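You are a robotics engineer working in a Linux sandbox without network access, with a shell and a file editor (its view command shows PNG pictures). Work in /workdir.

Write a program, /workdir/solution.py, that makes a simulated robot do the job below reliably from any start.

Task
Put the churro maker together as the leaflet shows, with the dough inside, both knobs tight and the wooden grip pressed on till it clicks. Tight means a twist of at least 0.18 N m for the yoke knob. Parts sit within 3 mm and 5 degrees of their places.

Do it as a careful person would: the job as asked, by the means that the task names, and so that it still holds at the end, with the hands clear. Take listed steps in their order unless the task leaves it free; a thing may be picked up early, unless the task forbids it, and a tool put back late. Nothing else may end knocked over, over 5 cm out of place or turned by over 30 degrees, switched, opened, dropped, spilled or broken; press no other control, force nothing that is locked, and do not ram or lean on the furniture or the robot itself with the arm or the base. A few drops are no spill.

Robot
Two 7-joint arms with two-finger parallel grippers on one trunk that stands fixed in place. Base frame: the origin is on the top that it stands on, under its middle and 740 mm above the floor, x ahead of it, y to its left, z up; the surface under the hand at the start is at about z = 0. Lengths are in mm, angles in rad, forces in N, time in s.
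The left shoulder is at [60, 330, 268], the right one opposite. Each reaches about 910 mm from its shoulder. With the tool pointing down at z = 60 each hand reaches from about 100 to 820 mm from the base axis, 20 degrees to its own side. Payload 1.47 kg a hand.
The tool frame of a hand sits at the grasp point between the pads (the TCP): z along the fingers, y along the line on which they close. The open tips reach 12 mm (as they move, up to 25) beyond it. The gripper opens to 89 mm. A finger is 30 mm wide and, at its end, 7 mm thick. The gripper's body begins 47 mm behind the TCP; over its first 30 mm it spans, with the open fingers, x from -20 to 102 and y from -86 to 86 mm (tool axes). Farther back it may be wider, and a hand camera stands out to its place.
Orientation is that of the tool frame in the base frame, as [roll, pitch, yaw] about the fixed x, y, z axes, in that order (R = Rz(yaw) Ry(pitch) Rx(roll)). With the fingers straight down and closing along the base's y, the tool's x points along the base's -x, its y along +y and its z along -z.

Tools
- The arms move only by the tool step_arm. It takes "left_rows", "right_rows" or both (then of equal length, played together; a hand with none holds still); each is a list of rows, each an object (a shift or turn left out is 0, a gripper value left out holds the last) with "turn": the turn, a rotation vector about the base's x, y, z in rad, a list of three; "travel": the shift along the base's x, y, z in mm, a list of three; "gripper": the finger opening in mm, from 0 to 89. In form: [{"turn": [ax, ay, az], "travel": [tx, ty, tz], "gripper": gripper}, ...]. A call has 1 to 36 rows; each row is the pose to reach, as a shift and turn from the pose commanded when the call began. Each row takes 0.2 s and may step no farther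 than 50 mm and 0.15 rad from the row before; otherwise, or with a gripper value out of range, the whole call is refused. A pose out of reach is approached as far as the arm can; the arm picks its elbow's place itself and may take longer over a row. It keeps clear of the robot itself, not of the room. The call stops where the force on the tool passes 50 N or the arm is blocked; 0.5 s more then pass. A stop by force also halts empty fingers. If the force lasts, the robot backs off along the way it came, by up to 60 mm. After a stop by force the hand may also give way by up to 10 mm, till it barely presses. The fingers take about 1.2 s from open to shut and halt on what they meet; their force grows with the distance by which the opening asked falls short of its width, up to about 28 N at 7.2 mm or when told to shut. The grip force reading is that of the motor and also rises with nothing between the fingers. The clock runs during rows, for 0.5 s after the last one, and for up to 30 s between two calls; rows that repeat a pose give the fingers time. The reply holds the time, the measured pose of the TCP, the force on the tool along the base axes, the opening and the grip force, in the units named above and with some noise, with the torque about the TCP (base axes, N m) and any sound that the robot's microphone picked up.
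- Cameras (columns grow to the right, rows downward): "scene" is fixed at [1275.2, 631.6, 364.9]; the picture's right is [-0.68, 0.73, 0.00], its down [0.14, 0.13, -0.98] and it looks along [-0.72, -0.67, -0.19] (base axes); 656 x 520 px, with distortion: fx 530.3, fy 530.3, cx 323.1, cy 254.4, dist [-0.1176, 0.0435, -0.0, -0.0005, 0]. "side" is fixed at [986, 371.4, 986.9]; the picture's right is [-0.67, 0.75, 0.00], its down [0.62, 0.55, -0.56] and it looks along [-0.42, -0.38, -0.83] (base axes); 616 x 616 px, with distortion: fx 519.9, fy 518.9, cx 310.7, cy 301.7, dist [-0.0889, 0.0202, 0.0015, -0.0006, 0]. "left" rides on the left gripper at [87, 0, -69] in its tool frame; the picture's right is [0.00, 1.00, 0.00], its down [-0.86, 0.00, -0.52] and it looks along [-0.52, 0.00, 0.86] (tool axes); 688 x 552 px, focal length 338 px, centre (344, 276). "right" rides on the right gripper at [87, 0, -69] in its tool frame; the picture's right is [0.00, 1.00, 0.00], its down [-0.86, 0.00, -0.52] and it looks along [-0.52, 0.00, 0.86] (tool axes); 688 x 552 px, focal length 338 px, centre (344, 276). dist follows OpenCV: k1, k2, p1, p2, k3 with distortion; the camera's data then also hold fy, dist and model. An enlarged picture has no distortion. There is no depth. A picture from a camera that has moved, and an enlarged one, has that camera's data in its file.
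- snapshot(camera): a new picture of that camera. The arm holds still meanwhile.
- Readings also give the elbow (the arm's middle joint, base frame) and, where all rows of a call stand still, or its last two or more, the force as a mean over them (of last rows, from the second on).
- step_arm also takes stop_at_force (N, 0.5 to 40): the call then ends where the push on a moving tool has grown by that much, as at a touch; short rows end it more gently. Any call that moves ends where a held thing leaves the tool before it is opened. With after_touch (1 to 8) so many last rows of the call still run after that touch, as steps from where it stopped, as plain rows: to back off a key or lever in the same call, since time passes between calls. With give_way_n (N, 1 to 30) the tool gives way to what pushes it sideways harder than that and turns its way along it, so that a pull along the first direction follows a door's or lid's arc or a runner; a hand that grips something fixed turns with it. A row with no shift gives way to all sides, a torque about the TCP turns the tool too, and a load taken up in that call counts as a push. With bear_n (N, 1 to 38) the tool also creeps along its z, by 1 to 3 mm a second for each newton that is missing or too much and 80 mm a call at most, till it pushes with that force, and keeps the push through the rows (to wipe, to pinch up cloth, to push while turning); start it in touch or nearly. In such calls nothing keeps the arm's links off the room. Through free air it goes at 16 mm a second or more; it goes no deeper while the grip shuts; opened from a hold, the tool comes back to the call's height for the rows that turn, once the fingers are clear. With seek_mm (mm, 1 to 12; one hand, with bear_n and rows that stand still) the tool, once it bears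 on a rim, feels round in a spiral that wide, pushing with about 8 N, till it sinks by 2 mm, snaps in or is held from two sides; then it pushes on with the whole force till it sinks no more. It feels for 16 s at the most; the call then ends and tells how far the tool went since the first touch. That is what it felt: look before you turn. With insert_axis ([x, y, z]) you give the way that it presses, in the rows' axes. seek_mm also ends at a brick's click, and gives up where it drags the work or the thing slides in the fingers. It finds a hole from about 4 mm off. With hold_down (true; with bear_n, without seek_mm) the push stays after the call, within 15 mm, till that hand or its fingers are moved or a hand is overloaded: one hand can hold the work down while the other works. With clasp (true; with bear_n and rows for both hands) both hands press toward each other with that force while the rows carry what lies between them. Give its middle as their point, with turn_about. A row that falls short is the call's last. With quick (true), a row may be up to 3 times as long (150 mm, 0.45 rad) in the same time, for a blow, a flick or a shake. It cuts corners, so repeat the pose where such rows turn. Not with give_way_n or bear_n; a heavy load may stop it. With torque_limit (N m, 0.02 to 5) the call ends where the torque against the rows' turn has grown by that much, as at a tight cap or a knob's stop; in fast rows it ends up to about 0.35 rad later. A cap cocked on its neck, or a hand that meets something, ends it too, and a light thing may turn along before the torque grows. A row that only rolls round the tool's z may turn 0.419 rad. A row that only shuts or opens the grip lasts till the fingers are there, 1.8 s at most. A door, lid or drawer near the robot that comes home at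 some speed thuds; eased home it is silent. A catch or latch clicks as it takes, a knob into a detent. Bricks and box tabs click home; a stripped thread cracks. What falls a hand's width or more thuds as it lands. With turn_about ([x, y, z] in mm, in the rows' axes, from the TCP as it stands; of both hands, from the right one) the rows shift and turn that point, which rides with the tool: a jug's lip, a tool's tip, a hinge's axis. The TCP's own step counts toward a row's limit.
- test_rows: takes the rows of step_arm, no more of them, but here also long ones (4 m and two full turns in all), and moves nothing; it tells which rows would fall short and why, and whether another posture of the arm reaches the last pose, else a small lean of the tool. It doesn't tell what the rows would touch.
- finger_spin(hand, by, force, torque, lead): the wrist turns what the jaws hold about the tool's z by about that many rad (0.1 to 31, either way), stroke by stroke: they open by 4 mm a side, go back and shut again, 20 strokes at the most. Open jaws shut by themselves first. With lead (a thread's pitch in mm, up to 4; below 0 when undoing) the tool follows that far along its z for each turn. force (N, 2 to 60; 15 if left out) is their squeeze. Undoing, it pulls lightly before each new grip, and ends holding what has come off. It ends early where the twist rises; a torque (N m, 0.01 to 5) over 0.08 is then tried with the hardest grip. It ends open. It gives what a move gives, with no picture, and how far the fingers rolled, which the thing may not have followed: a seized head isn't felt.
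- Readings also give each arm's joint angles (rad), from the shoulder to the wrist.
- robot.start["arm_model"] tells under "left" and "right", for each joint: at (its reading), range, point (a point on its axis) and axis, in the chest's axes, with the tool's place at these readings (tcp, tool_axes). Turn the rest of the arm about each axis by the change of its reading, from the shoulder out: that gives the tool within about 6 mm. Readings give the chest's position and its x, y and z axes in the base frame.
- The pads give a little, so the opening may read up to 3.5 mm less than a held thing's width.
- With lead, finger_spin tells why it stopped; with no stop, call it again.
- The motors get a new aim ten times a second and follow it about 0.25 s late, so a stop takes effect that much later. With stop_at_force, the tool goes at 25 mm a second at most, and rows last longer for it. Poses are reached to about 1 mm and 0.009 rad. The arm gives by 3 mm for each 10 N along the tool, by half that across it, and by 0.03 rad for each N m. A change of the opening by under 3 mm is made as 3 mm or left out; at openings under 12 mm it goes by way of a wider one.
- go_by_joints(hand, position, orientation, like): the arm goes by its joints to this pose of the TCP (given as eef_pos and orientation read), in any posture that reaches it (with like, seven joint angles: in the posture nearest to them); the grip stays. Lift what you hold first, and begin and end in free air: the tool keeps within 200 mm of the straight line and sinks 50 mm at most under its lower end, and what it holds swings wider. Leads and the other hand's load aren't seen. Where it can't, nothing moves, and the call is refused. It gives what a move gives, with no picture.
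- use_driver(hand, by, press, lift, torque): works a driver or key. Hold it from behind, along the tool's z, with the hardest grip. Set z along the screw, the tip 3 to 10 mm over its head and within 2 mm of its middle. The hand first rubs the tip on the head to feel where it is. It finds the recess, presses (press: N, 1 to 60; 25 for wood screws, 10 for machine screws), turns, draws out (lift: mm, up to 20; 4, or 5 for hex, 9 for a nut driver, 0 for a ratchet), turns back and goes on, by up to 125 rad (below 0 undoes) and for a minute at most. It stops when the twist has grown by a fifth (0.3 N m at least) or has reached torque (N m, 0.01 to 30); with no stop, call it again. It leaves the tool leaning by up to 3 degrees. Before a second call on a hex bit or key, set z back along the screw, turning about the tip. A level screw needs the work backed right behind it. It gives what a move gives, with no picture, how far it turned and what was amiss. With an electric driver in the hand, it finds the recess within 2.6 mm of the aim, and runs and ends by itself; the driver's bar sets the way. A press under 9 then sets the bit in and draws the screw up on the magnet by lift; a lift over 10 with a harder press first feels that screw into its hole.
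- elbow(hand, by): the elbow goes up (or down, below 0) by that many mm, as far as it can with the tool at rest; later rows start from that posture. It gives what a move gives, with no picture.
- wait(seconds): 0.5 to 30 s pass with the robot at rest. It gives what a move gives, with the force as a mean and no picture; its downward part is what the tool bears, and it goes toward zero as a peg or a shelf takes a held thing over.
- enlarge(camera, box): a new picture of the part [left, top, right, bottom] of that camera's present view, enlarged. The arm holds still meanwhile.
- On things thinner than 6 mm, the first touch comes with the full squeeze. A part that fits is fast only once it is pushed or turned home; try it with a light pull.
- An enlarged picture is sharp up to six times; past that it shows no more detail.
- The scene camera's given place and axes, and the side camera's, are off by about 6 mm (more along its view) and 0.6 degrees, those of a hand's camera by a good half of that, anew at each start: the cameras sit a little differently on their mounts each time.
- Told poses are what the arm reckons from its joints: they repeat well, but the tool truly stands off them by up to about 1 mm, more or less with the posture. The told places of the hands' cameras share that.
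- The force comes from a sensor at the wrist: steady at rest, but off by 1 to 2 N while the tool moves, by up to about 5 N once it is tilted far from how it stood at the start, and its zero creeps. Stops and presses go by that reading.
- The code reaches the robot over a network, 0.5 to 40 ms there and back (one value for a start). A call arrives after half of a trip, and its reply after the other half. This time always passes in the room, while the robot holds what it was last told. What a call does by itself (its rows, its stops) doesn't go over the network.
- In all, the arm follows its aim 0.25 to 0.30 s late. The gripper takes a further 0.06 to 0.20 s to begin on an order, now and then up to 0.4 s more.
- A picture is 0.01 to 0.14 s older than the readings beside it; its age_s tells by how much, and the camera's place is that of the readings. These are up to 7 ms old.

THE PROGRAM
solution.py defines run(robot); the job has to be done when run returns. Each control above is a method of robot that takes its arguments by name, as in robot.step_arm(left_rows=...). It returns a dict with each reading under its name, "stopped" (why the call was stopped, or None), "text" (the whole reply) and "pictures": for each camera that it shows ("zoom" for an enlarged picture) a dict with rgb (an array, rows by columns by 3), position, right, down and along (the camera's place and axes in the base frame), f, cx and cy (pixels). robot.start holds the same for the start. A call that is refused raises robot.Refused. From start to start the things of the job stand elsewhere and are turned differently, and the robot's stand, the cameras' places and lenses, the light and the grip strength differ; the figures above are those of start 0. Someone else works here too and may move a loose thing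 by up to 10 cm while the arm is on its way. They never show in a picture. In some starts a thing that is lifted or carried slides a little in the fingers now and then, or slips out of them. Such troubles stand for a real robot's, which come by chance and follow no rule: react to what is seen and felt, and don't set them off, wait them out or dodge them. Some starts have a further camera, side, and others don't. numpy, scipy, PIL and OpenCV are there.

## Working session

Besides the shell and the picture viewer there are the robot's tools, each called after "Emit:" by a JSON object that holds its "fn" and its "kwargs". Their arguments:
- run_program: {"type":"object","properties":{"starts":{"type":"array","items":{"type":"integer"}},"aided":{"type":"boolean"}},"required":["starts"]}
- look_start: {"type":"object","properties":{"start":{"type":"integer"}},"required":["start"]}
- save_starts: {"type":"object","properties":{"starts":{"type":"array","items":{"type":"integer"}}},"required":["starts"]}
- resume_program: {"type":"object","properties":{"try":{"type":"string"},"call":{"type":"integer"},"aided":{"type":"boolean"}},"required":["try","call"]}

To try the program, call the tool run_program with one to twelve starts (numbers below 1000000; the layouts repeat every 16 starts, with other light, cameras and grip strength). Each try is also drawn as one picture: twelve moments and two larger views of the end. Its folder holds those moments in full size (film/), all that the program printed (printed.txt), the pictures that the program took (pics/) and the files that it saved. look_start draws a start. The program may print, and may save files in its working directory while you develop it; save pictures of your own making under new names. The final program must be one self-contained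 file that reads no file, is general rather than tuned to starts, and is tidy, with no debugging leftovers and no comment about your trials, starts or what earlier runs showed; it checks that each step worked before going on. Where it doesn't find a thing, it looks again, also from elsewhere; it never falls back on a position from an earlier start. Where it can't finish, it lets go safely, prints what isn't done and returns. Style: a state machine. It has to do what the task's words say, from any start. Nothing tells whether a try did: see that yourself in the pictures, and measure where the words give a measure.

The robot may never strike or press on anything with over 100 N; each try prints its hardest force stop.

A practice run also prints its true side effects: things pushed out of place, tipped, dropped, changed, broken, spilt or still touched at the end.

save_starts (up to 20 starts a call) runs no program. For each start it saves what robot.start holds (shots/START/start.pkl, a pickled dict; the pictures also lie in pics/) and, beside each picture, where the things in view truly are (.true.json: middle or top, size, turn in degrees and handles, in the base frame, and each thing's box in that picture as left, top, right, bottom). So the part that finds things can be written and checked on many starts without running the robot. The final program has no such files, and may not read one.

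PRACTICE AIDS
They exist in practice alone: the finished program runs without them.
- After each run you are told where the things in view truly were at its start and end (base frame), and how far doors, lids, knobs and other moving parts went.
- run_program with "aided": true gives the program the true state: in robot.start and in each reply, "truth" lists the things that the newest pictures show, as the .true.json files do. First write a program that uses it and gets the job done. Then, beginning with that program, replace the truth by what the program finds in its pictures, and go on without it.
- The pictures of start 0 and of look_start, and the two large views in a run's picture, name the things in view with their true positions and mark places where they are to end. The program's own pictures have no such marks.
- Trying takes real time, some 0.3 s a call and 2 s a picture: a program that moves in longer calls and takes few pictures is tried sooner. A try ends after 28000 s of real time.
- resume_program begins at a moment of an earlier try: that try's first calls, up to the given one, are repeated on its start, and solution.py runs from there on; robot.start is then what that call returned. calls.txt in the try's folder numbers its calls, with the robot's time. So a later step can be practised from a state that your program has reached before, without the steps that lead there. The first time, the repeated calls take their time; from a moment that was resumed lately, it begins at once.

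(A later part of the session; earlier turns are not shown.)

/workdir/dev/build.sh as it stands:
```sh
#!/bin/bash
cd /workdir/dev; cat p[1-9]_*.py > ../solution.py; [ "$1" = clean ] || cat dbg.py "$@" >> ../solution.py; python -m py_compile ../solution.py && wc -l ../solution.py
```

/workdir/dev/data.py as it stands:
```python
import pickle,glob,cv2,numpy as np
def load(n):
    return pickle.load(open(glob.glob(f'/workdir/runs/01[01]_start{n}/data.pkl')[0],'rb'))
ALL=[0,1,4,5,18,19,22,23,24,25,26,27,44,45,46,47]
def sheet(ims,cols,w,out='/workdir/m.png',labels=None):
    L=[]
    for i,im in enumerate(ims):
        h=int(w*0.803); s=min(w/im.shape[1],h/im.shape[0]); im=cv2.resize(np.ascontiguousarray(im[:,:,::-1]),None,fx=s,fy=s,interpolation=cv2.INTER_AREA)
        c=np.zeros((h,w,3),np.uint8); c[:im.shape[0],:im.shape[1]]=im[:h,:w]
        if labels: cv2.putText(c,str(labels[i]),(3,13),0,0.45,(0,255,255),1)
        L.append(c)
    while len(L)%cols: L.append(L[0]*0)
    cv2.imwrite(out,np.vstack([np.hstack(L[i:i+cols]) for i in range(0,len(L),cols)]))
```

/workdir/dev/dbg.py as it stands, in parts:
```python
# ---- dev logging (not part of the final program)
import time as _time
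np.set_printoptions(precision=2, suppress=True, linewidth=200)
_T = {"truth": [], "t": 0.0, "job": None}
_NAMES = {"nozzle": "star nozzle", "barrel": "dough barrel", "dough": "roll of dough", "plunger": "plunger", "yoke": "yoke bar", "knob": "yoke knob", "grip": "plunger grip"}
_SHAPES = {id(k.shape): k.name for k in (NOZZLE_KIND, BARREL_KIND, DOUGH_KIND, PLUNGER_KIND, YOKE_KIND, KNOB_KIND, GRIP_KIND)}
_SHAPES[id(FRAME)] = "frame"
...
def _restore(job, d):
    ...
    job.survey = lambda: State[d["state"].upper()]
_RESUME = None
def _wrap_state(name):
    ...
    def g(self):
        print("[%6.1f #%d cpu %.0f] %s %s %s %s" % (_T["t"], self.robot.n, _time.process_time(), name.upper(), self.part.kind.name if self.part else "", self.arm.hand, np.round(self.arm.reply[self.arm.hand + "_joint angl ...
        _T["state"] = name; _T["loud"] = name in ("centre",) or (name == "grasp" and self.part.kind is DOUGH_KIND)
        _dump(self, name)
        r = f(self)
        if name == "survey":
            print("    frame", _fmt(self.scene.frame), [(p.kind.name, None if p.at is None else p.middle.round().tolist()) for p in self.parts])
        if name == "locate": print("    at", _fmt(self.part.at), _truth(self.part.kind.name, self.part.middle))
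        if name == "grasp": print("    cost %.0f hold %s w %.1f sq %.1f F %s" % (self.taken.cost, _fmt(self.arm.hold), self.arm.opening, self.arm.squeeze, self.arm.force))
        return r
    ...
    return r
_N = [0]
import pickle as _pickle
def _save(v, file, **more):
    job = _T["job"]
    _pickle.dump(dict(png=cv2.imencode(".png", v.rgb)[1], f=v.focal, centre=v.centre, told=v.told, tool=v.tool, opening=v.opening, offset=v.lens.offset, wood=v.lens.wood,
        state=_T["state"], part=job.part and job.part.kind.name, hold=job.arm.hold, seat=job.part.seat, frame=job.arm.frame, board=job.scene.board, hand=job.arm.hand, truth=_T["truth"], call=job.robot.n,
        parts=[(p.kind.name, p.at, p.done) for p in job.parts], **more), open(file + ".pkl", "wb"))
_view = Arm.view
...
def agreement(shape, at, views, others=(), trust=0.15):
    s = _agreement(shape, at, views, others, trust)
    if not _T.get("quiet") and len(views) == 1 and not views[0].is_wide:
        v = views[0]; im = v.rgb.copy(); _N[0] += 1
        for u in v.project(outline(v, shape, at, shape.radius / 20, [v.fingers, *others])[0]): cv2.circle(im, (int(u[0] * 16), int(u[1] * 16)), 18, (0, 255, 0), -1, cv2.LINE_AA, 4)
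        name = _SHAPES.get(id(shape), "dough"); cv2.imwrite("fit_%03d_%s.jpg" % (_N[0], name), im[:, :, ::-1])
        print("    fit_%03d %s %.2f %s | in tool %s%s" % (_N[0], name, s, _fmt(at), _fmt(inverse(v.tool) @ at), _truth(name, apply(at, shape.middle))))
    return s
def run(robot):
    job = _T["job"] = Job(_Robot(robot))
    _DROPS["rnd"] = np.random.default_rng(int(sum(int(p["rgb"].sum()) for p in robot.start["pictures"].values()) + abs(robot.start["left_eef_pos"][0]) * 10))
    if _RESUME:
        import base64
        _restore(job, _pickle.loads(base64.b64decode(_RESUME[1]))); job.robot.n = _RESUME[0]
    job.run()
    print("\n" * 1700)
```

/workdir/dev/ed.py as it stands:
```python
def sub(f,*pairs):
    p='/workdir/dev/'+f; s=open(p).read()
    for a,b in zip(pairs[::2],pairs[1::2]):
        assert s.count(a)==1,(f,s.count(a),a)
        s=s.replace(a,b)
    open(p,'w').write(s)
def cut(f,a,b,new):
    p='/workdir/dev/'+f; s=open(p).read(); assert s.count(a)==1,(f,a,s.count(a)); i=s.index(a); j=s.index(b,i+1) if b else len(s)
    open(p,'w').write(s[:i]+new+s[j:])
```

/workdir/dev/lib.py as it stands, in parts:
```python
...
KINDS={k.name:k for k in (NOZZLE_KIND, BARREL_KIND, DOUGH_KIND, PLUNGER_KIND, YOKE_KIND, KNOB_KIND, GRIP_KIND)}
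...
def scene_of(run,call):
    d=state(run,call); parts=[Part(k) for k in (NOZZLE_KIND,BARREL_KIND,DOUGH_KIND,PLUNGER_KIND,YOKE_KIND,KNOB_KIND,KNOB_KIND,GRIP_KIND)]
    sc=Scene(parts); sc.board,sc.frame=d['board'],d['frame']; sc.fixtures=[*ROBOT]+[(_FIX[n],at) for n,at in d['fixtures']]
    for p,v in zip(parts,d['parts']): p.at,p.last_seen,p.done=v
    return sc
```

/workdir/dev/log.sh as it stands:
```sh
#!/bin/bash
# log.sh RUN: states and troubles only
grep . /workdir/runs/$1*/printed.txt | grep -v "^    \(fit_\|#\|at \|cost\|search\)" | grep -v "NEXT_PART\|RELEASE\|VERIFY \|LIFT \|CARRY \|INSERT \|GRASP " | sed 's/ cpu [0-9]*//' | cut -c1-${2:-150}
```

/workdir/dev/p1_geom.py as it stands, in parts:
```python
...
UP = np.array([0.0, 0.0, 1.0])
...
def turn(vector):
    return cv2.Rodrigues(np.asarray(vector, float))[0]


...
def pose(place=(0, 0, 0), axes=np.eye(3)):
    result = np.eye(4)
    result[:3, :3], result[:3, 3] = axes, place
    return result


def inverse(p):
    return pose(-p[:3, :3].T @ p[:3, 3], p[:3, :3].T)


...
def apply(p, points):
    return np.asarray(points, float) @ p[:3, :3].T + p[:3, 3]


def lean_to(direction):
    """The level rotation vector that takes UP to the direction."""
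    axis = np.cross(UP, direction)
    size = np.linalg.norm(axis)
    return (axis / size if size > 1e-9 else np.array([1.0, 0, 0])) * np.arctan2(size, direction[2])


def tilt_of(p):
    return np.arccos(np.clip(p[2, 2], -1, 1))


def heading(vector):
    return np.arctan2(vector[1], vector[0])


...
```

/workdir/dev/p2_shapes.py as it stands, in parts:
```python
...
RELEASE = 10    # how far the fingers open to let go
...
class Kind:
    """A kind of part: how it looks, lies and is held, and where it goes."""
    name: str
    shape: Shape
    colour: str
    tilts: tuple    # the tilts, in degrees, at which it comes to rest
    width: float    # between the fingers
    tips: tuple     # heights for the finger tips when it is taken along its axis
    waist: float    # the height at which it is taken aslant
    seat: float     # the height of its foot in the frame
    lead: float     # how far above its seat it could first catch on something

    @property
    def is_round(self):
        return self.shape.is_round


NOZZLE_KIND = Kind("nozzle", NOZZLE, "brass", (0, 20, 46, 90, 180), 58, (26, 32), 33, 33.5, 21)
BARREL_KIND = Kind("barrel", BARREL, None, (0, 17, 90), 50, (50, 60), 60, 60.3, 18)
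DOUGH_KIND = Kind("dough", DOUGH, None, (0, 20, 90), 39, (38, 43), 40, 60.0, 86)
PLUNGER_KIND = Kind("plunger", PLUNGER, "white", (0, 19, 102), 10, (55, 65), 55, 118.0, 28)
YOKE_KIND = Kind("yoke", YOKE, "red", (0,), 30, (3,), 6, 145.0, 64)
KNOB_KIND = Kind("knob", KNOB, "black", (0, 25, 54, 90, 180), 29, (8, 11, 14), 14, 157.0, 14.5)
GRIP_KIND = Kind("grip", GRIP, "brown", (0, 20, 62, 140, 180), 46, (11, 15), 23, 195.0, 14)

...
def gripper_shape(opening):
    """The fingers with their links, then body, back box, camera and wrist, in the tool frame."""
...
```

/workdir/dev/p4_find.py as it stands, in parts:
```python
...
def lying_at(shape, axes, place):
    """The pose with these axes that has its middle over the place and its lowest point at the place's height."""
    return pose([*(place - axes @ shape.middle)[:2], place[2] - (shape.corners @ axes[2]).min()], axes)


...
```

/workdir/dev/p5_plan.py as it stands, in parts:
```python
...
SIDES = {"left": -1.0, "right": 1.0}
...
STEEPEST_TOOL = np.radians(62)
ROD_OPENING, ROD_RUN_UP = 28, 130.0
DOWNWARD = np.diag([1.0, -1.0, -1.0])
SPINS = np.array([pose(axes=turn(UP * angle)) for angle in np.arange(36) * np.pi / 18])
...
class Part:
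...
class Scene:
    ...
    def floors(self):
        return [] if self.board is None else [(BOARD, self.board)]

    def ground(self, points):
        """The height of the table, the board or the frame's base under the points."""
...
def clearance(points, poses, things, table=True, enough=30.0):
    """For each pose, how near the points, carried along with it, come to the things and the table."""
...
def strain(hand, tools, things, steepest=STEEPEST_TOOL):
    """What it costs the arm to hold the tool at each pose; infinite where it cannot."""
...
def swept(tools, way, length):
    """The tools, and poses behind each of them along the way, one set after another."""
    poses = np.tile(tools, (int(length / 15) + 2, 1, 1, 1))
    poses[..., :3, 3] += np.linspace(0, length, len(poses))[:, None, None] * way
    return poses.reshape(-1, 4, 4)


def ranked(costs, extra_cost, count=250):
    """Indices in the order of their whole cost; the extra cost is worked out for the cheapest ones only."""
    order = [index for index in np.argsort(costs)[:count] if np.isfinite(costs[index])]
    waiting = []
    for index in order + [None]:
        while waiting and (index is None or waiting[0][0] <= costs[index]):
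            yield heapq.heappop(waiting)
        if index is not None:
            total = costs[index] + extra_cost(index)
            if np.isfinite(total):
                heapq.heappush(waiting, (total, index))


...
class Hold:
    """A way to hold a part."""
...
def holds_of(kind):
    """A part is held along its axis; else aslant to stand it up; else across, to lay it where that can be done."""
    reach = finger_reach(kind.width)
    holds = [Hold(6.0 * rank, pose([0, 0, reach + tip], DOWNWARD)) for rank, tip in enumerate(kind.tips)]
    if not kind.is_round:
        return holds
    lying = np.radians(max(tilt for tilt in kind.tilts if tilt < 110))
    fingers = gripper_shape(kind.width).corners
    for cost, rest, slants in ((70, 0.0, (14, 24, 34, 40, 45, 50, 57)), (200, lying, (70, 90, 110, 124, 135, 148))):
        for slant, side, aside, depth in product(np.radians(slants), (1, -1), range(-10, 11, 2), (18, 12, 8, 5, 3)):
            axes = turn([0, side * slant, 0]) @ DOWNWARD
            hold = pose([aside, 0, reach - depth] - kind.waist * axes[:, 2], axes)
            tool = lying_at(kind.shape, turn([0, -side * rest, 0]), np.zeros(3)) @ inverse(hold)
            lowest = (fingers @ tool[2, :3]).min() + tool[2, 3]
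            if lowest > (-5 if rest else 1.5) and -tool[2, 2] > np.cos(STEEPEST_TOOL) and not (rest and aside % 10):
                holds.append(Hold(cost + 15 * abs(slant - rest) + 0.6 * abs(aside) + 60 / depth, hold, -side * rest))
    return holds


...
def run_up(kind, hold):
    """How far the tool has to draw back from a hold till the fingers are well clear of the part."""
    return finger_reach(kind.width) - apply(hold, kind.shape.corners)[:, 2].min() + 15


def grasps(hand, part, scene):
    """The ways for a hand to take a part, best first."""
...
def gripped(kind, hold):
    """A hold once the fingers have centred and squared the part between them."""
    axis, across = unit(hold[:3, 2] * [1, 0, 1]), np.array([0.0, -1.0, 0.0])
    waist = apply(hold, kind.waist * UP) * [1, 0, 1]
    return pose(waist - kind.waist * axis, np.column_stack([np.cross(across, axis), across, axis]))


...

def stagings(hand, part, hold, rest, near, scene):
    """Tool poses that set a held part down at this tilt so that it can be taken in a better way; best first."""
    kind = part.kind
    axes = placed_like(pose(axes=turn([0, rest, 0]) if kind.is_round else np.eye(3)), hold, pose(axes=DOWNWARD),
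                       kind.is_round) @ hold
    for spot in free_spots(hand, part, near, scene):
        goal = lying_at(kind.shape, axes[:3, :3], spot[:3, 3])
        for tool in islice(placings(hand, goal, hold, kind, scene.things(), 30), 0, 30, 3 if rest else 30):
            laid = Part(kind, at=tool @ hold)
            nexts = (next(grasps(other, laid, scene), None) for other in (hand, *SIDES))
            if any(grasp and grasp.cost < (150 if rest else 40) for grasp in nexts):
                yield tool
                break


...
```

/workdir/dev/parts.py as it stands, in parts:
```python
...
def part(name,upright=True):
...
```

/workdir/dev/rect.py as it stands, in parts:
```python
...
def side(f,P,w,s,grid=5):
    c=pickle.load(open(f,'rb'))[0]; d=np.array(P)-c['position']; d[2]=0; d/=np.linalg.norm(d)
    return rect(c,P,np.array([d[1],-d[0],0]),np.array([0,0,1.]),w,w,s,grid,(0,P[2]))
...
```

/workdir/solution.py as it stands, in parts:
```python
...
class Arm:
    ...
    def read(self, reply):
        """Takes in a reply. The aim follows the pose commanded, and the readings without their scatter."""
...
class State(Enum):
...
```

```bash
cd /workdir/dev; cat > t_chain.py <<'E'
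from lib import *
import time,sys
np.set_printoptions(precision=2,suppress=True,linewidth=200)
rnd=np.random.default_rng(int(sys.argv[2]) if len(sys.argv)>2 else 0)
sc=scene_of('032_start102',20)
sc=scene_of('032_start102',229)
for p in sc.parts[5:]: p.at=None
for name in sys.argv[1].split(','):
    k=KINDS[name]
    for tilt in k.tilts:
        line=''
        for place in ((300,60),(54,-85),(470,-250),(650,90),(820,-20),(330,-130),(500,40),(200,230)):
            A=turn(UP*rnd.uniform(0,6.28))@turn([0,np.radians(tilt),0]); pl=np.array([*place,0.]); pl[2]=sc.ground(pl)
            p=Part(k,at=lying_at(k.shape,A,pl)); out=[]
            for step in range(4):
                G=[(g.cost,h,g) for h in SIDES for g in islice(grasps(h,p,sc),1)]
                if not G: out.append('NONE'); break
                c,h,g=min(G,key=lambda x:x[0]); out.append('%s%.0f'%(h[0],c))
                if g.hold.rest is None: break
                t=next(stagings(h,p,g.hold.at,g.hold.rest,p.middle,sc),None)
                if t is None: out.append('NOSTAGE'); break
                p.at=t@g.hold.at
            line+=' | '+' '.join(out)
        print(name,tilt,line,flush=True)
E
OMP_NUM_THREADS=1 python t_chain.py knob,nozzle,dough > /tmp/a.txt & OMP_NUM_THREADS=1 python t_chain.py grip,barrel,plunger; wait; cat /tmp/a.txt
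```

```text
grip 0  | r18 | l22 | r0 | l0 | r104 l0 | r7 | r9 | r28
grip 20  | r17 | l25 | r84 r7 | l83 l0 | r116 l0 | r11 | r91 l0 | r49
grip 62  | l114 r7 | l150 r7 | r96 r7 | l93 l0 | r248 l95 l0 | r97 r7 | r152 l0 | r118 r7
grip 140  | l263 l104 r7 | NONE | r248 l99 r7 | NONE | r245 l94 l0 | l255 l104 r7 | l301 r112 l0 | NONE
grip 180  | NONE | NONE | NONE | NONE | NONE | NONE | NONE | NONE
barrel 0  | l4 | l15 | r0 | l0 | r102 l0 | r6 | r4 | r28
barrel 17  | l12 | l98 r6 | r10 | l9 | r112 l0 | r10 | l7 | r44
barrel 90  | r131 r6 | l243 l104 r6 | r123 r6 | l206 r114 l0 | l102 l3 | l110 r6 | l108 l0 | r242 l110 r6
plunger 0  | l4 | l11 | r0 | l0 | r102 l0 | r6 | l4 | r28
plunger 19  | r19 | l21 | r16 | l7 | r98 l0 | r9 | r25 | l108 r6
plunger 102  | NONE | l267 r138 r6 | l140 r6 | r119 l0 | l114 l3 | r136 r6 | l230 l122 l0 | l121 r6
knob 0  | l104 r7 | l24 | r0 | l0 | r110 l0 | r7 | r8 | r28
knob 25  | r108 r7 | l26 | r90 r7 | l88 l0 | r131 l0 | r25 | r103 l0 | r117 r7
knob 54  | NONE | l180 r7 | r100 r7 | l25 | r239 l124 l0 | r101 r7 | r133 l0 | r121 r7
knob 90  | r252 r126 r7 | l243 r129 r7 | r212 r125 r7 | l206 l135 l0 | NONE | l146 r7 | r216 l127 l0 | l241 r124 r7
knob 180  | NONE | NONE | NONE | NONE | NONE | NONE | NONE | NONE
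nozzle 0  | l4 | l18 | r0 | l0 | r103 l0 | r7 | r5 | r28
nozzle 20  | l14 | l101 r7 | r14 | l10 | r114 l0 | r12 | l9 | r47
nozzle 46  | r47 | l112 r7 | r90 r7 | l88 l1 | l19 | l22 | l25 | r120 r7
nozzle 90  | r126 r7 | l144 r7 | r127 r7 | l204 r105 l0 | l106 l1 | r212 l104 r7 | l221 l131 l0 | l107 r7
nozzle 180  | l246 l139 r7 | r259 l130 r7 | r244 r112 r7 | l241 r107 l0 | r243 l103 l0 | r242 r112 r7 | l243 l107 l0 | l249 l139 r7
dough 0  | l4 | l18 | r0 | l0 | r103 l0 | r7 | r5 | r28
dough 20  | l14 | l100 r7 | r86 r7 | l82 l1 | r111 l0 | r16 | r21 | l27
dough 90  | l139 r7 | l116 r7 | r210 r129 r7 | r119 l0 | l110 l1 | l106 r7 | r225 r109 l0 | l109 r7
```

```bash
cd /workdir/dev; python - <<'E'
from ed import *
sub('p2_shapes.py','''    width: float    # between''','''    lying: float    # the tilt, in degrees, at which it can be let go to lie on its side
    width: float    # between''',
'(0, 20, 46, 90, 180), 58','(0, 20, 46, 90, 180), 90, 58','(0, 17, 90), 50','(0, 17, 90), 90, 50','(0, 20, 90), 39','(0, 20, 90), 90, 39',
'(0, 19, 102), 10','(0, 19, 102), 102, 10','(0,), 30','(0,), 0, 30','(0, 25, 54, 90, 180), 29','(0, 25, 54, 90, 180), 104, 29','(0, 20, 62, 140, 180), 46','(0, 20, 62, 140, 180), 84, 46')
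sub('p5_plan.py','''    lying = np.radians(max(tilt for tilt in kind.tilts if tilt < 110))
    fingers = gripper_shape(kind.width).corners
    for cost, rest, slants in ((70, 0.0, (14, 24, 34, 40, 45, 50, 57)), (200, lying, (70, 90, 110, 124, 135, 148))):
''','''    fingers = gripper_shape(kind.width).corners
    for cost, rest, slants in ((70, 0.0, (14, 24, 34, 40, 45, 50, 57)),
                               (200, np.radians(kind.lying), (70, 90, 110, 124, 135, 144, 152, 160))):
''','''(-5 if rest else 1.5)''','''(-8 if rest else 1.5)''',
'''            laid = Part(kind, at=tool @ hold)
''','''            laid = Part(kind, at=settled(kind, tool @ hold, spot[:3, 3]) if rest else tool @ hold)
''',
'''def stagings(hand''','''def settled(kind, at, spot):
    """The pose that a part comes to lie in when it is let go on its side."""
    tilt = np.radians(max(tilt for tilt in kind.tilts if tilt <= kind.lying))
    return lying_at(kind.shape, turn(UP * heading(at[:3, 2])) @ turn([0, tilt, 0]), spot)


def stagings(hand''')
sub('t_chain.py','p.at=t@g.hold.at','p.at=t@g.hold.at; p.at=settled(k,p.at,p.middle*[1,1,0]+12*UP) if g.hold.rest else p.at','(300,60),','(330,110),')
E
OMP_NUM_THREADS=1 python t_chain.py knob 1 > /tmp/a.txt & OMP_NUM_THREADS=1 python t_chain.py grip 1; wait; cat /tmp/a.txt
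```

```text
grip 0  | l6 | l22 | r0 | l0 | r104 l0 | r7 | r9 | r28
grip 20  | r21 | l26 | r13 | l10 | l109 l0 | r19 | l11 | l109 r7
grip 62  | l101 l0 | l148 r7 | r96 r7 | l96 l0 | l257 l103 l0 | l95 r7 | l110 l0 | l103 r7
grip 140  | l237 r94 l0 | l249 l104 r7 | r229 l98 r7 | l224 l102 l0 | NONE | r225 l100 r7 | l240 r96 l0 | l241 l94 r7
grip 180  | l250 r94 l0 | r261 l98 r7 | r247 l98 r7 | l244 l105 l0 | r245 l94 l0 | l246 l105 r7 | l246 l95 l0 | l254 l104 r7
knob 0  | l6 | l24 | r0 | l0 | r110 l0 | r7 | r8 | r28
knob 25  | r30 | l36 | r12 | l11 | l117 l0 | r21 | l13 | l124 r7
knob 54  | l30 | l158 r7 | r98 r7 | l28 | NONE | l30 | l112 l0 | l39
knob 90  | l234 l121 l0 | l244 r125 r7 | l149 r7 | l122 l0 | r247 l124 l0 | r122 r7 | l237 l129 l0 | l131 r7
knob 180  | l248 r125 l0 | l265 r124 r7 | r249 r129 r7 | l249 r123 l0 | r251 l122 l0 | r248 r129 r7 | l252 r126 l0 | l256 r216 l142 r7
```

```bash
cd /workdir/dev; cat > resume.py <<'E'
# resume.py RUN:CALL ... [extra.py]: builds solution.py so that it goes on from any of these moments
import sys,glob,base64,subprocess
out={}
for a in [a for a in sys.argv[1:] if ':' in a]:
    run,call=a.split(':'); call=int(call); d=glob.glob('/workdir/runs/'+run+'*')[0]
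    t=[float(l.split()[1]) for l in open(d+'/calls.txt') if l.split()[0]==str(call)][0]
    out[t]=(call,base64.b64encode(open(d+'/state_%04d.pkl'%call,'rb').read()))
open('res.py','w').write('_RESUME = %r\n'%out)
subprocess.run(['./build.sh','res.py',*[a for a in sys.argv[1:] if ':' not in a]])
E
python - <<'E'
from ed import *
sub('dbg.py','''        _restore(job, _pickle.loads(base64.b64decode(_RESUME[1]))); job.robot.n = _RESUME[0]''','''        res = _RESUME[min(_RESUME, key=lambda t: abs(t - robot.start["time"]))]
        _restore(job, _pickle.loads(base64.b64decode(res[1]))); job.robot.n = res[0]''',
'''    print("\\n" * 1700)''','''    print("\\n".join(["."] * 0))''',
'''        _T["state"] = name; ''','''        if name == _T.get("until", (0, 0))[0] and self.part.kind.name != _T["until"][1]: return State.END
        _T["state"] = name; ''',
'''        _restore(job, _pickle''','''        d = _pickle.loads(base64.b64decode(res[1])); _T["until"] = ("locate", job.parts[d["part"] or 0].kind.name) if _SHORT else (0, 0)
        _restore(job, _pickle''','_RESUME = None','_RESUME = None; _SHORT = False')
open('short.py','w').write('_SHORT = True\n')
E
python resume.py 032_start102:191 032_start111:199 032_start107:219 032_start104:164 032_start109:458 short.py
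```

```text
2083 ../solution.py
```

Emit:
{"fn": "resume_program", "kwargs": {"try": "032_start111", "call": 199, "aided": true}}

```text
start 111: the program ran to its end; ended at 721 s after 154 calls; force stops 0; side effects: none; picture: runs/033_start111/film.png
truly, at the start (base frame, mm): star nozzle middle [478.0, -181.0, 34.0], turned -143.0 degrees; dough barrel middle [776.0, -82.0, 55.0], turned 143.0 degrees; roll of dough middle [638.0, 77.0, 41.0], turned -42.0 degrees; plunger middle [350.0, -175.0, 57.0], turned 88.0 degrees; yoke bar middle [310.0, 50.0, 30.0], turned -180.0 degrees; yoke knob middle [128.0, 15.0, 23.0], turned -24.0 degrees; yoke knob middle [268.0, -134.0, 23.0], turned 144.0 degrees; plunger grip middle [160.0, -101.0, 29.0], turned 119.0 degrees; churro maker frame middle [510.0, -55.0, 98.0], turned -180.0 degrees; churro work board middle [510.0, -25.0, 19.0], turned -180.0 degrees; leaflet middle [777.0, -320.0, 133.0], turned -175.0 degrees
truly, at the end (base frame, mm): star nozzle middle [511.0, -54.0, 68.0], turned -75.0 degrees; dough barrel middle [512.0, -54.0, 115.0], turned 157.0 degrees; roll of dough middle [511.0, -56.0, 101.0], turned -62.0 degrees; plunger middle [542.0, -38.0, 168.0], turned 124.0 degrees; yoke bar middle [310.0, 50.0, 30.0], turned -180.0 degrees; yoke knob middle [128.0, 15.0, 23.0], turned -24.0 degrees; yoke knob middle [268.0, -134.0, 23.0], turned 144.0 degrees; plunger grip middle [160.0, -101.0, 29.0], turned 119.0 degrees
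(0.18, [563.0, -17.0, 73.0], 19), (0.12, [545.0, -18.0, 38.0], 102)]
    at [506.7 -57.4 147.4] tilt 63.8 yaw 13  | true err [ 0.1  0.  -0.7] tilt 64
[ 573.0 #278 cpu 91] GRASP plunger left 
GRASP: there is no way to take the plunger
[ 573.0 #278 cpu 92] RECOVER plunger left [ 0.5  0.1  0.1  1.7 -0.   1.  -1.7]
[ 588.5 #283 cpu 92] NEXT_PART plunger left 
[ 588.5 #283 cpu 92] LOCATE plunger left [-0.4 -0.8 -0.3  2.4 -0.2  1.5  0.2]
    search plunger []
    at [506.9 -57.7 147.6] tilt 64.2 yaw 19  | true err [ 0.4 -0.3 -0.7] tilt 64
[ 601.2 #293 cpu 98] GRASP plunger right 
GRASP: there is no way to take the plunger
[ 601.2 #293 cpu 98] RECOVER plunger right [ 0.4  0.3  0.1  1.4 -0.   1.4 -1.7]
[ 616.2 #298 cpu 98] NEXT_PART plunger right 
[ 616.2 #298 cpu 98] LOCATE plunger right [-0.5 -0.8 -0.3  2.4 -0.2  1.5  0.2]
    search plunger []
    at [506.8 -57.5 147.7] tilt 64.4 yaw 15  | true err [ 0.4 -0.1 -0.8] tilt 64
[ 626.2 #306 cpu 104] GRASP plunger right 
GRASP: there is no way to take the plunger
[ 626.2 #306 cpu 105] RECOVER plunger right [ 0.2  0.3  0.5  1.4 -0.2  1.5 -1.6]
[ 641.1 #311 cpu 105] NEXT_PART plunger right 
[ 641.1 #311 cpu 105] LOCATE plunger right [-0.8 -0.7 -0.1  2.4 -0.   1.5  0. ]
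    search plunger [(0.13, [566.0, -14.0, 73.0], 19), (0.13, [566.0, -14.0, 73.0], 19), (0.12, [546.0, -18.0, 38.0], 102)]
    at [506.8 -57.3 147.1] tilt 64.5 yaw 11  | true err [ 0.4  0.3 -1.5] tilt 64
[ 654.0 #321 cpu 111] GRASP plunger left 
GRASP: there is no way to take the plunger
[ 654.0 #321 cpu 111] RECOVER plunger left [ 0.3  0.1  0.4  1.7 -0.1  1.  -1.7]
[ 669.4 #326 cpu 111] NEXT_PART plunger left 
[ 669.4 #326 cpu 111] LOCATE plunger left [-0.7 -0.7 -0.1  2.4 -0.1  1.5  0.1]
    search plunger [(0.15, [564.0, -16.0, 73.0], 19), (0.11, [545.0, -17.0, 38.0], 102)]
    at [506.8 -57.5 148.4] tilt 64.4 yaw 9  | true err [ 0.4  0.  -0.1] tilt 64
[ 679.6 #334 cpu 117] GRASP plunger left 
GRASP: there is no way to take the plunger
[ 679.6 #334 cpu 118] RECOVER plunger left [ 0.1  0.1  0.6  1.7 -0.1  1.  -1.7]
[ 694.7 #339 cpu 118] NEXT_PART plunger left 
[ 694.7 #339 cpu 118] LOCATE plunger left [-1.  -0.7  0.1  2.4  0.1  1.5 -0.1]
    search plunger []
    at [507.  -57.5 147.8] tilt 64.3 yaw 16  | true err [ 0.6 -0.  -0.7] tilt 64
[ 707.3 #349 cpu 123] GRASP plunger right 
GRASP: there is no way to take the plunger
[ 707.3 #349 cpu 124] GIVE_UP plunger right 
[ 714.4 #351 cpu 124] FINISH plunger right 
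Not done: plunger, yoke, knob, knob, grip
```

```bash
cd /workdir/dev; python - <<'E'
from ed import *
sub('p2_shapes.py','    waist: float    # the height at which it is taken aslant','    waists: tuple   # heights at which it is taken aslant',
'(26, 32), 33,','(26, 32), (33,),','(50, 60), 60,','(50, 60), (60, 24),','(38, 43), 40,','(38, 43), (40, 18),','(55, 65), 55,','(55, 65), (55, 78),','(3,), 6,','(3,), (6,),','14), 14,','14), (14,),','(11, 15), 23,','(11, 15), (23,),')
cut('p5_plan.py','        for slant, side, aside, depth in product','    return holds\n\n\n@dataclass(eq=False)\nclass Grasp','''        asides = (-10, 0, 10) if rest else range(-10, 11, 2)
        for slant, side, aside, depth, waist in product(np.radians(slants), (1, -1), asides, DEPTHS, kind.waists):
            axes = turn([0, side * slant, 0]) @ DOWNWARD
            hold = pose([aside, 0, reach - depth] - waist * axes[:, 2], axes)
            tool = lying_at(kind.shape, turn([0, -side * rest, 0]), np.zeros(3)) @ inverse(hold)
            lowest = (fingers @ tool[2, :3]).min() + tool[2, 3]
            if lowest > (-8 if rest else 1.5) and -tool[2, 2] > np.cos(STEEPEST_TOOL):
                extra = 15 * abs(slant - rest) + 0.6 * abs(aside) + 60 / depth + 15 * kind.waists.index(waist)
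                holds.append(Hold(cost + extra, hold, -side * rest))
''')
sub('p5_plan.py','''ROD_OPENING, ROD_RUN_UP''' + ''' = 28, 130.0
''','''DEPTHS = (18, 12, 8, 5, 3)      # how far the finger tips may reach past a part's waist
ROD_OPENING, ROD_RUN_UP = 28, 130.0
''','''    waist = apply(hold, kind.waist * UP) * [1, 0, 1]
    return pose(waist - kind.waist * axis,''','''    waist = apply(hold, kind.waists[0] * UP) * [1, 0, 1]
    return pose(waist - kind.waists[0] * axis,''')
sub('p2_shapes.py','(60, 24),','(60,),','(40, 18),','(40,),')
E
cat > x.py <<'E'
from lib import *
import time
np.set_printoptions(precision=2,suppress=True,linewidth=200)
sc=scene_of('033_start111',278); p=sc.parts[3]
for h in SIDES:
    t=time.time(); G=list(islice(grasps(h,p,sc),3))
    for g in G: print(h,round(g.cost),g.tool[:3,3],g.tool[:3,2],g.hold.at[:3,3],round(np.degrees(tilt_of(g.hold.at))),g.opening,time.time()-t)
E
OMP_NUM_THREADS=1 python x.py; ./log.sh 033_start111 | head -8
```

```text
[   0.0 #199] RECOVER plunger left [-0.1  0.8  1.3  1.3 -0.7  1.5  0.2]
[ 397.2 #204] LOCATE plunger left [-0.2 -0.8 -0.4  2.3 -0.3  1.6  0.4]
    test: left hand would fall short: row 21, 22, 23, 24, 25 (row 21: joint 7 at its end (1 is at the shoulder); short by 4.0 mm and 0.611 rad; anothe
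    test: left hand would fall short: row 15, 16, 17, 18, 19, 20 (row 15: the arm would meet the robot's body; short by 0.0 mm and 0.873 rad; another 
    test: left hand would fall short: row 15, 16, 17, 18, 19 (row 15: joint 7 at its end (1 is at the shoulder); short by 0.0 mm and 0.995 rad; anothe
GRASP: there is no way to take the plunger
[ 513.2 #248] RECOVER plunger right [-2.2 -0.3  2.6  1.4  0.2  1.5 -1.9]
[ 532.5 #254] LOCATE plunger right [-0.2 -0.8 -0.4  2.3 -0.3  1.6  0.4]
```

```bash
cd /workdir/dev; cat > x.py <<'E'
from lib import *
import time
np.set_printoptions(precision=2,suppress=True,linewidth=200)
sc=scene_of('033_start111',278); part=sc.parts[3]; hand='right'; scene=sc
kind, things = part.kind, scene.things(without=part)
print(part.at,[ (s.height,a[:3,3]) for s,a in things])
at = pose(part.at[:3, 3], turn(lean_to(part.at[:3, 2])))
level = pose(axes=turn(UP * heading(at[:3, 2])))
spins = (level @ SPINS)
holds = holds_of(kind)
tools = np.vstack([at @ spins @ inverse(hold.at) for hold in holds])
which = np.repeat(np.arange(len(holds)), len(spins))
ok=np.abs(tools[:, 2, 1]) < 0.45; print(ok.sum())
c=strain(hand,tools,things); ok&=np.isfinite(c); print(ok.sum())
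for o in (10,22):
    ok[ok]=clearance(gripper_shape(o).corners[:160], tools[ok], things + scene.floors(), enough=3.0) > 1.2; print(ok.sum())
c=c+np.array([h.cost for h in holds])[which]+25*np.abs(tools[:,2,1]); c[~ok]=np.inf
for i in np.argsort(c)[:600:40]:
    t=tools[i]; way=swept(t[None],-t[:3,2],run_up(kind,inverse(t)@at)); f=gripper_shape(22).skin
    print(round(c[i]),t[:3,3],t[:3,2],clearance(f,way,[part.thing],enough=3.).min(),clearance(f,way,things,False,15.).min())
E
OMP_NUM_THREADS=1 python x.py
```

```text
[[  0.45  -0.43   0.79 506.74]
 [  0.1    0.9    0.43 -57.36]
 [ -0.89  -0.11   0.44 147.42]
 [  0.     0.     0.     1.  ]] [(np.float64(108.0), array([0., 0., 0.])), (np.float64(500.0), array([-12.,   0., 104.])), (np.float64(330.0), array([ 60., 330.,   0.])), (np.float64(330.0), array([  60., -330.,    0.])), (np.float64(171.0), array([510.94, -54.84,  12.  ])), (np.float64(292.0), array([ 767.53, -226.33,    0.  ])), (np.float64(26.0), array([682.75, -85.67,   8.61])), (np.float64(2.0), array([310.01,  50.06,  24.  ])), (np.float64(43.7), array([511.28, -54.16,  45.5 ])), (np.float64(84.0), array([511.97, -54.3 ,  72.3 ])), (np.float64(58.0), array([512.09, -55.75,  72.  ])), (np.float64(12.0), array([310.01,  50.06,  24.  ])), (np.float64(21.0), array([ 268.81, -134.35,   12.  ])), (np.float64(21.0), array([128.76,  14.51,  12.  ])), (np.float64(33.0), array([ 160.87, -101.21,   12.  ]))]
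25480
2488
2237
1754
91 [550.73 -33.27 178.57] [-0.1  -0.06 -0.99] 3.0 -3.0339964458487745
99 [555.11 -31.41 177.43] [-0.28 -0.   -0.96] 3.0 -3.324280969427885
102 [548.83 -37.03 185.49] [-0.28 -0.   -0.96] 3.0 -3.611034934356866
104 [554.57 -35.02 183.71] [-0.35  0.11 -0.93] 3.0 -2.953917465726718
106 [556.01 -31.9  183.18] [-0.35 -0.05 -0.94] 3.0 -3.5518160874783637
108 [558.   -32.23 183.41] [-0.26  0.18 -0.95] 3.0 -3.5641542900696175
109 [557.96 -27.51 186.58] [-0.15 -0.23 -0.96] 3.0 -2.321974560891274
111 [554.8  -28.28 190.38] [-0.15 -0.23 -0.96] 3.0 -1.694160684618637
112 [556.89 -32.68 190.37] [-0.35 -0.05 -0.94] 3.0 -2.8381881916368075
114 [556.93 -34.78 182.74] [-0.43  0.2  -0.88] 3.0 -2.867229560727452
115 [555.09 -28.03 182.9 ] [-0.1  -0.35 -0.93] 3.0 -3.347370310020896
116 [561.36 -32.26 189.87] [-0.26  0.18 -0.95] 3.0 -2.4714543206219295
117 [559.27 -31.4  191.84] [-0.28 -0.   -0.96] 3.0 -3.2676988885740617
118 [568.77 -20.59 198.47] [-0.04 -0.19 -0.98] 3.0 5.356247731706688
119 [563.67 -28.25 190.34] [-0.28 -0.   -0.96] 3.0 -2.758796090919347
```

```bash
cd /workdir/dev; python - <<'E'
from ed import *
sub('p5_plan.py','count=250):','count=2000):')
E
cat > x.py <<'E'
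from lib import *
import time
np.set_printoptions(precision=2,suppress=True,linewidth=200)
sc=scene_of('033_start111',278); p=sc.parts[3]
for h in SIDES:
    t=time.time(); G=list(islice(grasps(h,p,sc),3))
    for g in G: print(h,round(g.cost),g.tool[:3,3],g.tool[:3,2],g.hold.at[:3,3],round(np.degrees(tilt_of(g.hold.at))),g.opening,time.time()-t)
E
OMP_NUM_THREADS=1 python x.py; python resume.py 032_start102:191 032_start111:199 032_start107:219 032_start104:164 032_start109:458 short.py; python - <<'E'
from ed import *
sub('/workdir/dev/dbg.py','''    print("\\n".join(["."] * 0))''','''    print("\\n".join(["."] * 900))''')
E
```

```text
left 132 [578.16 -18.25 193.51] [-0.1  -0.06 -0.99] [-75.42   0.    55.38] 123 36 4.588261842727661
left 133 [577.54 -18.59 187.55] [-0.1  -0.06 -0.99] [-75.42   0.    49.38] 123 36 4.588701486587524
left 133 [578.58 -18.02 197.48] [-0.1  -0.06 -0.99] [-75.42   0.    59.38] 123 36 4.588827610015869
right 129 [578.16 -18.25 193.51] [-0.1  -0.06 -0.99] [-75.42   0.    55.38] 123 36 2.361882448196411
right 129 [578.64 -19.05 193.43] [-0.18  0.07 -0.98] [-75.42   0.    55.38] 123 36 2.362224578857422
right 129 [577.54 -18.59 187.55] [-0.1  -0.06 -0.99] [-75.42   0.    49.38] 123 36 2.3623592853546143
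2086 ../solution.pyTraceback (most recent call last):
  File "<stdin>", line 2, in <module>
  File "/workdir/dev/ed.py", line 2, in sub
    p='/workdir/dev/'+f; s=open(p).read()
                           ~~~~^^^
FileNotFoundError: [Errno 2] No such file or directory: '/workdir/dev//workdir/dev/dbg.py'
```

Emit:
{"fn": "resume_program", "kwargs": {"try": "032_start111", "call": 199, "aided": true}}

```text
start 111: the program ran to its end; ended at 586 s after 87 calls; force stops 0; side effects: none; picture: runs/034_start111/film.png
truly, at the start (base frame, mm): star nozzle middle [478.0, -181.0, 34.0], turned -143.0 degrees; dough barrel middle [776.0, -82.0, 55.0], turned 143.0 degrees; roll of dough middle [638.0, 77.0, 41.0], turned -42.0 degrees; plunger middle [350.0, -175.0, 57.0], turned 88.0 degrees; yoke bar middle [310.0, 50.0, 30.0], turned -180.0 degrees; yoke knob middle [128.0, 15.0, 23.0], turned -24.0 degrees; yoke knob middle [268.0, -134.0, 23.0], turned 144.0 degrees; plunger grip middle [160.0, -101.0, 29.0], turned 119.0 degrees; churro maker frame middle [510.0, -55.0, 98.0], turned -180.0 degrees; churro work board middle [510.0, -25.0, 19.0], turned -180.0 degrees; leaflet middle [777.0, -320.0, 133.0], turned -175.0 degrees
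truly, at the end (base frame, mm): star nozzle middle [511.0, -54.0, 68.0], turned -75.0 degrees; dough barrel middle [512.0, -54.0, 115.0], turned 157.0 degrees; roll of dough middle [511.0, -56.0, 101.0], turned -62.0 degrees; plunger middle [512.0, -54.0, 175.0], turned 120.0 degrees; yoke bar middle [310.0, 50.0, 30.0], turned -180.0 degrees; yoke knob middle [128.0, 15.0, 23.0], turned -24.0 degrees; yoke knob middle [268.0, -134.0, 23.0], turned 144.0 degrees; plunger grip middle [160.0, -101.0, 29.0], turned 119.0 degrees; churro maker frame middle [510.0, -55.0, 98.0], turned -180.0 degrees; churro work board middle [510.0, -25.0, 19.0], turned -180.0 degrees; leaflet middle [777.0, -320.0, 133.0], turned -175.0 degrees
], 19)]
    at [481.5  91.3  12. ] tilt 0.0 yaw -5  | true err [ 0.5  0.3 -0. ] tilt 0
[ 555.8 #270 cpu 88] GRASP plunger right 
    fit_006 plunger 0.80 [481.5  91.1  12. ] tilt 0.0 yaw -10 | in tool [  0.3  -0.7 130. ] tilt 0.4 yaw 69 | true err [ 0.5  0.1 -0. ] tilt 0
    #275 step_arm p [480.7, 91.0, 91.8] F [0.0, -0.1, 0.8] T [0.01, -0.03, 0.02] w 35.5 sq 0.2 []
    cost 7 hold [ 0.2  0.  79.6] tilt 0.2 yaw 0 w 10.0 sq 28.0 F [ 0.2 -0.2  0.9]
[ 571.7 #276 cpu 89] LIFT plunger right 
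[ 573.0 #277 cpu 89] CARRY plunger right 
[ 576.4 #279 cpu 89] INSERT plunger right 
    fit_007 plunger 0.80 [510.8 -55.2 175.9] tilt 0.1 yaw 40 | in tool [ 0.2  0.2 79.7] tilt 0.2 yaw -0 | true err [ 0.9 -0.1 -0.2] tilt 0
    fit_008 plunger 0.83 [511.  -55.  176.1] tilt 0.2 yaw 40 | in tool [ 0.4  0.1 79.4] tilt 0.1 yaw -0 | true err [ 0.8 -0.1  0.1] tilt 0
    fit_009 barrel 0.91 [512.4 -54.   72.3] tilt 0.0 yaw -180 | in tool [  1.9   0.  183.2] tilt 0.1 yaw -140 | true err [ 0.4  0.  -0.6] tilt 0
    #283 step_arm p [512.2, -53.5, 208.3] F [0.1, 0.1, 2.2] T [0.1, 0.0, 0.01] w 10.0 sq 28.2 []
[ 582.9 #283 cpu 89] RELEASE plunger right 
[ 586.3 #285 cpu 89] VERIFY plunger right 
    fit_010 plunger 0.81 [512.4 -53.7 130. ] tilt 0.0 yaw -180 | in tool [  0.7  -0.2 128.4] tilt 0.2 yaw -140 | true err [ 0.4  0.3 -0. ] tilt 0
    fit_011 plunger 0.73 [512.9 -53.1 130. ] tilt 0.0 yaw -180 | in tool [  1.4  -0.3 128.4] tilt 0.2 yaw -140 | true err [0.9 0.9 0. ] tilt 0
    fit_012 plunger 0.81 [512.4 -53.7 130. ] tilt 0.0 yaw -180 | in tool [  0.7  -0.2 128.4] tilt 0.2 yaw -140 | true err [0.4 0.3 0. ] tilt 0
    fit_013 plunger 0.81 [512.4 -53.6 130. ] tilt 0.0 yaw -180 | in tool [  0.7  -0.3 128.4] tilt 0.2 yaw -140 | true err [0.4 0.4 0. ] tilt 0
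    fit_014 plunger 0.81 [512.4 -53.7 130. ] tilt 0.0 yaw -180 | in tool [  0.7  -0.2 128.4] tilt 0.2 yaw -140 | true err [ 0.4  0.3 -0. ] tilt 0
    fit_015 plunger 0.81 [512.4 -53.7 130. ] tilt 0.0 yaw -180 | in tool [  0.6  -0.2 128.4] tilt 0.2 yaw -140 | true err [ 0.4  0.3 -0. ] tilt 0
    fit_016 plunger 0.27 [513.1 -58.  130. ] tilt 0.0 yaw -180 | in tool [ -1.5   3.5 128.4] tilt 0.2 yaw -140 | true err [ 1.1 -4.  -0. ] tilt 0
    fit_017 plunger 0.82 [512.6 -53.1 129.8] tilt 0.6 yaw -180 | in tool [  1.2  -0.6 128.6] tilt 0.9 yaw -140 | true err [ 0.5  0.5 -0.2] tilt 0
[ 586.3 #286 cpu 90] NEXT_PART plunger right 
[ 586.3 #286 cpu 90] LOCATE yoke right [-1.9 -0.2  2.4  1.7  0.2  1.2 -0.3]
Not done: yoke, knob, knob, grip
```

```bash
cd /workdir/dev; python - <<'E'
from ed import *
sub('dbg.py','''    print("\\n".join(["."] * 0))''','''    _print("done:", [p.kind.name for p in job.parts if p.done])''',
'''import time as _time
''','''import time as _time
_print = print
def print(*a, **k):
    with open("log.txt", "a") as f: _print(*a, file=f)
''','''    if not _T.get("quiet") and len(views) == 1''','''    if not _T.get("quiet") and not _T.get("seat") and len(views) == 1''',
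'''_N = [0]
''','''_N = [0]
_search_seat = search_seat
def search_seat(shape, seat, lead, views, others):
    _T["seat"] = True; s, at = _search_seat(shape, seat, lead, views, others); _T["seat"] = False
    if len(views) == 1: agreement(shape, at, views, others)
    return s, at
''')
E
cat > log.sh <<'E'
#!/bin/bash
# log.sh RUN: states and troubles only
cat /workdir/runs/$1*/log.txt | grep -v "^    \(fit_\|#\|at \|cost\|search\)" | grep -v "NEXT_PART\|RELEASE\|VERIFY \|LIFT \|CARRY \|INSERT \|GRASP " | sed 's/ cpu [0-9]*//' | cut -c1-${2:-150}
E
python resume.py 032_start102:191 032_start107:219 032_start104:164 032_start109:458 short.py
```

```text
2094 ../solution.py
```

Emit:
{"fn": "resume_program", "kwargs": {"try": "032_start102", "call": 191, "aided": true}}

```text
start 102: the program ran to its end; ended at 880 s after 122 calls; force stops 0; side effects: none; picture: runs/035_start102/film.png
truly, at the start (base frame, mm): star nozzle middle [687.0, -148.0, 34.0], turned 103.0 degrees; dough barrel middle [789.0, -83.0, 55.0], turned 87.0 degrees; roll of dough middle [573.0, 91.0, 41.0], turned 80.0 degrees; plunger middle [442.0, -162.0, 57.0], turned -88.0 degrees; yoke bar middle [310.0, 50.0, 30.0], turned -180.0 degrees; yoke knob middle [190.0, -183.0, 23.0], turned 155.0 degrees; yoke knob middle [146.0, -45.0, 23.0], turned -3.0 degrees; plunger grip middle [363.0, -43.0, 29.0], turned -104.0 degrees; churro maker frame middle [510.0, -55.0, 98.0], turned -180.0 degrees; churro work board middle [510.0, -25.0, 19.0], turned -180.0 degrees; leaflet middle [749.0, -330.0, 133.0], turned 179.0 degrees
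truly, at the end (base frame, mm): star nozzle middle [511.0, -54.0, 68.0], turned 70.0 degrees; dough barrel middle [510.0, -54.0, 115.0], turned 102.0 degrees; roll of dough middle [509.0, -55.0, 101.0], turned 66.0 degrees; plunger middle [511.0, -55.0, 175.0], turned -76.0 degrees; yoke bar middle [510.0, -54.0, 163.0], turned -180.0 degrees; yoke knob middle [566.0, -55.0, 180.0], turned -133.0 degrees; yoke knob middle [454.0, -55.0, 180.0], turned -7.0 degrees; plunger grip middle [363.0, -43.0, 29.0], turned -104.0 degrees; churro maker frame middle [510.0, -55.0, 98.0], turned -180.0 degrees; churro work board middle [510.0, -25.0, 19.0], turned -180.0 degrees; leaflet middle [749.0, -330.0, 133.0], turned 179.0 degrees
done: ['nozzle', 'barrel', 'dough', 'plunger', 'yoke', 'knob', 'knob']
```

Emit:
{"fn": "resume_program", "kwargs": {"try": "032_start107", "call": 219, "aided": true}}

```text
start 107: the program ran to its end; ended at 620 s after 80 calls; force stops 0; side effects: cm plunger was dropped, not set down; cm dough was dropped, not set down; cm nozzle was dropped, not set down; picture: runs/036_start107/film.png
truly, at the start (base frame, mm): star nozzle middle [675.0, -159.0, 34.0], turned -24.0 degrees; dough barrel middle [698.0, 7.0, 55.0], turned -77.0 degrees; roll of dough middle [609.0, 119.0, 41.0], turned -124.0 degrees; plunger middle [366.0, -63.0, 57.0], turned -39.0 degrees; yoke bar middle [310.0, 50.0, 30.0], turned -180.0 degrees; yoke knob middle [236.0, -63.0, 23.0], turned -71.0 degrees; yoke knob middle [149.0, -66.0, 23.0], turned -32.0 degrees; plunger grip middle [272.0, -136.0, 29.0], turned -160.0 degrees; churro maker frame middle [510.0, -55.0, 98.0], turned -180.0 degrees; churro work board middle [510.0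, -25.0, 19.0], turned -180.0 degrees
truly, at the end (base frame, mm): star nozzle middle [510.0, -54.0, 68.0], turned -16.0 degrees; dough barrel middle [509.0, -54.0, 115.0], turned -69.0 degrees; roll of dough middle [508.0, -53.0, 101.0], turned -149.0 degrees; plunger middle [509.0, -54.0, 175.0], turned -150.0 degrees; yoke bar middle [310.0, 50.0, 30.0], turned -180.0 degrees; yoke knob middle [236.0, -63.0, 23.0], turned -71.0 degrees; yoke knob middle [149.0, -66.0, 23.0], turned -32.0 degrees; plunger grip middle [271.0, -138.0, 29.0], turned -166.0 degrees; churro maker frame middle [510.0, -55.0, 98.0], turned -180.0 degrees; churro work board middle [510.0, -25.0, 19.0], turned -180.0 degrees; leaflet middle [821.0, -322.0, 133.0], turned -176.0 degrees
done: ['nozzle', 'barrel', 'dough', 'plunger']
```

Emit:
{"fn": "resume_program", "kwargs": {"try": "032_start104", "call": 164, "aided": true}}

```text
start 104: the program ran to its end; ended at 484 s after 85 calls; force stops 0; side effects: none; picture: runs/037_start104/film.png
truly, at the start (base frame, mm): star nozzle middle [685.0, -108.0, 32.0], turned 46.0 degrees; dough barrel middle [762.0, -17.0, 55.0], turned -44.0 degrees; roll of dough middle [293.0, 107.0, 41.0], turned 178.0 degrees; plunger middle [447.0, -213.0, 45.0], turned 124.0 degrees; yoke bar middle [260.0, 50.0, 30.0], turned 180.0 degrees; yoke knob middle [137.0, -87.0, 23.0], turned 93.0 degrees; yoke knob middle [255.0, -35.0, 23.0], turned 161.0 degrees; plunger grip middle [102.0, -12.0, 29.0], turned -13.0 degrees; churro maker frame middle [460.0, -55.0, 98.0], turned -180.0 degrees; churro work board middle [460.0, -25.0, 19.0], turned -180.0 degrees
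truly, at the end (base frame, mm): star nozzle middle [460.0, -55.0, 68.0], turned 73.0 degrees; dough barrel middle [461.0, -55.0, 115.0], turned -23.0 degrees; roll of dough middle [461.0, -55.0, 101.0], turned 151.0 degrees; plunger middle [461.0, -54.0, 175.0], turned -84.0 degrees; yoke bar middle [260.0, 50.0, 30.0], turned -180.0 degrees; yoke knob middle [137.0, -87.0, 23.0], turned 93.0 degrees; yoke knob middle [255.0, -35.0, 23.0], turned 161.0 degrees; plunger grip middle [102.0, -12.0, 29.0], turned -13.0 degrees; churro maker frame middle [460.0, -55.0, 98.0], turned -180.0 degrees; churro work board middle [460.0, -25.0, 19.0], turned -180.0 degrees; leaflet middle [716.0, -319.0, 133.0], turned -180.0 degrees
done: ['nozzle', 'barrel', 'dough', 'plunger']
```

Emit:
{"fn": "resume_program", "kwargs": {"try": "032_start109", "call": 458, "aided": true}}

```text
start 109: the program ran to its end; ended at 1547 s after 228 calls; force stops 0; side effects: none; picture: runs/038_start109/film.png
truly, at the start (base frame, mm): star nozzle middle [649.0, -167.0, 34.0], turned 104.0 degrees; dough barrel middle [820.0, -24.0, 55.0], turned -83.0 degrees; roll of dough middle [502.0, 60.0, 41.0], turned 170.0 degrees; plunger middle [322.0, -63.0, 57.0], turned -29.0 degrees; yoke bar middle [310.0, 50.0, 30.0], turned -180.0 degrees; yoke knob middle [208.0, -79.0, 23.0], turned -90.0 degrees; yoke knob middle [113.0, -80.0, 23.0], turned -86.0 degrees; plunger grip middle [194.0, -168.0, 29.0], turned 157.0 degrees; churro maker frame middle [510.0, -55.0, 98.0], turned -180.0 degrees; churro work board middle [510.0, -25.0, 19.0], turned -180.0 degrees
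truly, at the end (base frame, mm): star nozzle middle [509.0, -55.0, 68.0], turned -22.0 degrees; dough barrel middle [509.0, -55.0, 115.0], turned -95.0 degrees; roll of dough middle [507.0, -53.0, 101.0], turned 154.0 degrees; plunger middle [509.0, -55.0, 175.0], turned -165.0 degrees; yoke bar middle [509.0, -54.0, 163.0], turned 180.0 degrees; yoke knob middle [566.0, -55.0, 180.0], turned -81.0 degrees; yoke knob middle [454.0, -55.0, 180.0], turned -48.0 degrees; plunger grip middle [194.0, -168.0, 29.0], turned 157.0 degrees; churro maker frame middle [510.0, -55.0, 98.0], turned 180.0 degrees; churro work board middle [510.0, -25.0, 19.0], turned -180.0 degrees
done: ['nozzle', 'barrel', 'dough', 'plunger', 'yoke', 'knob', 'knob']
```

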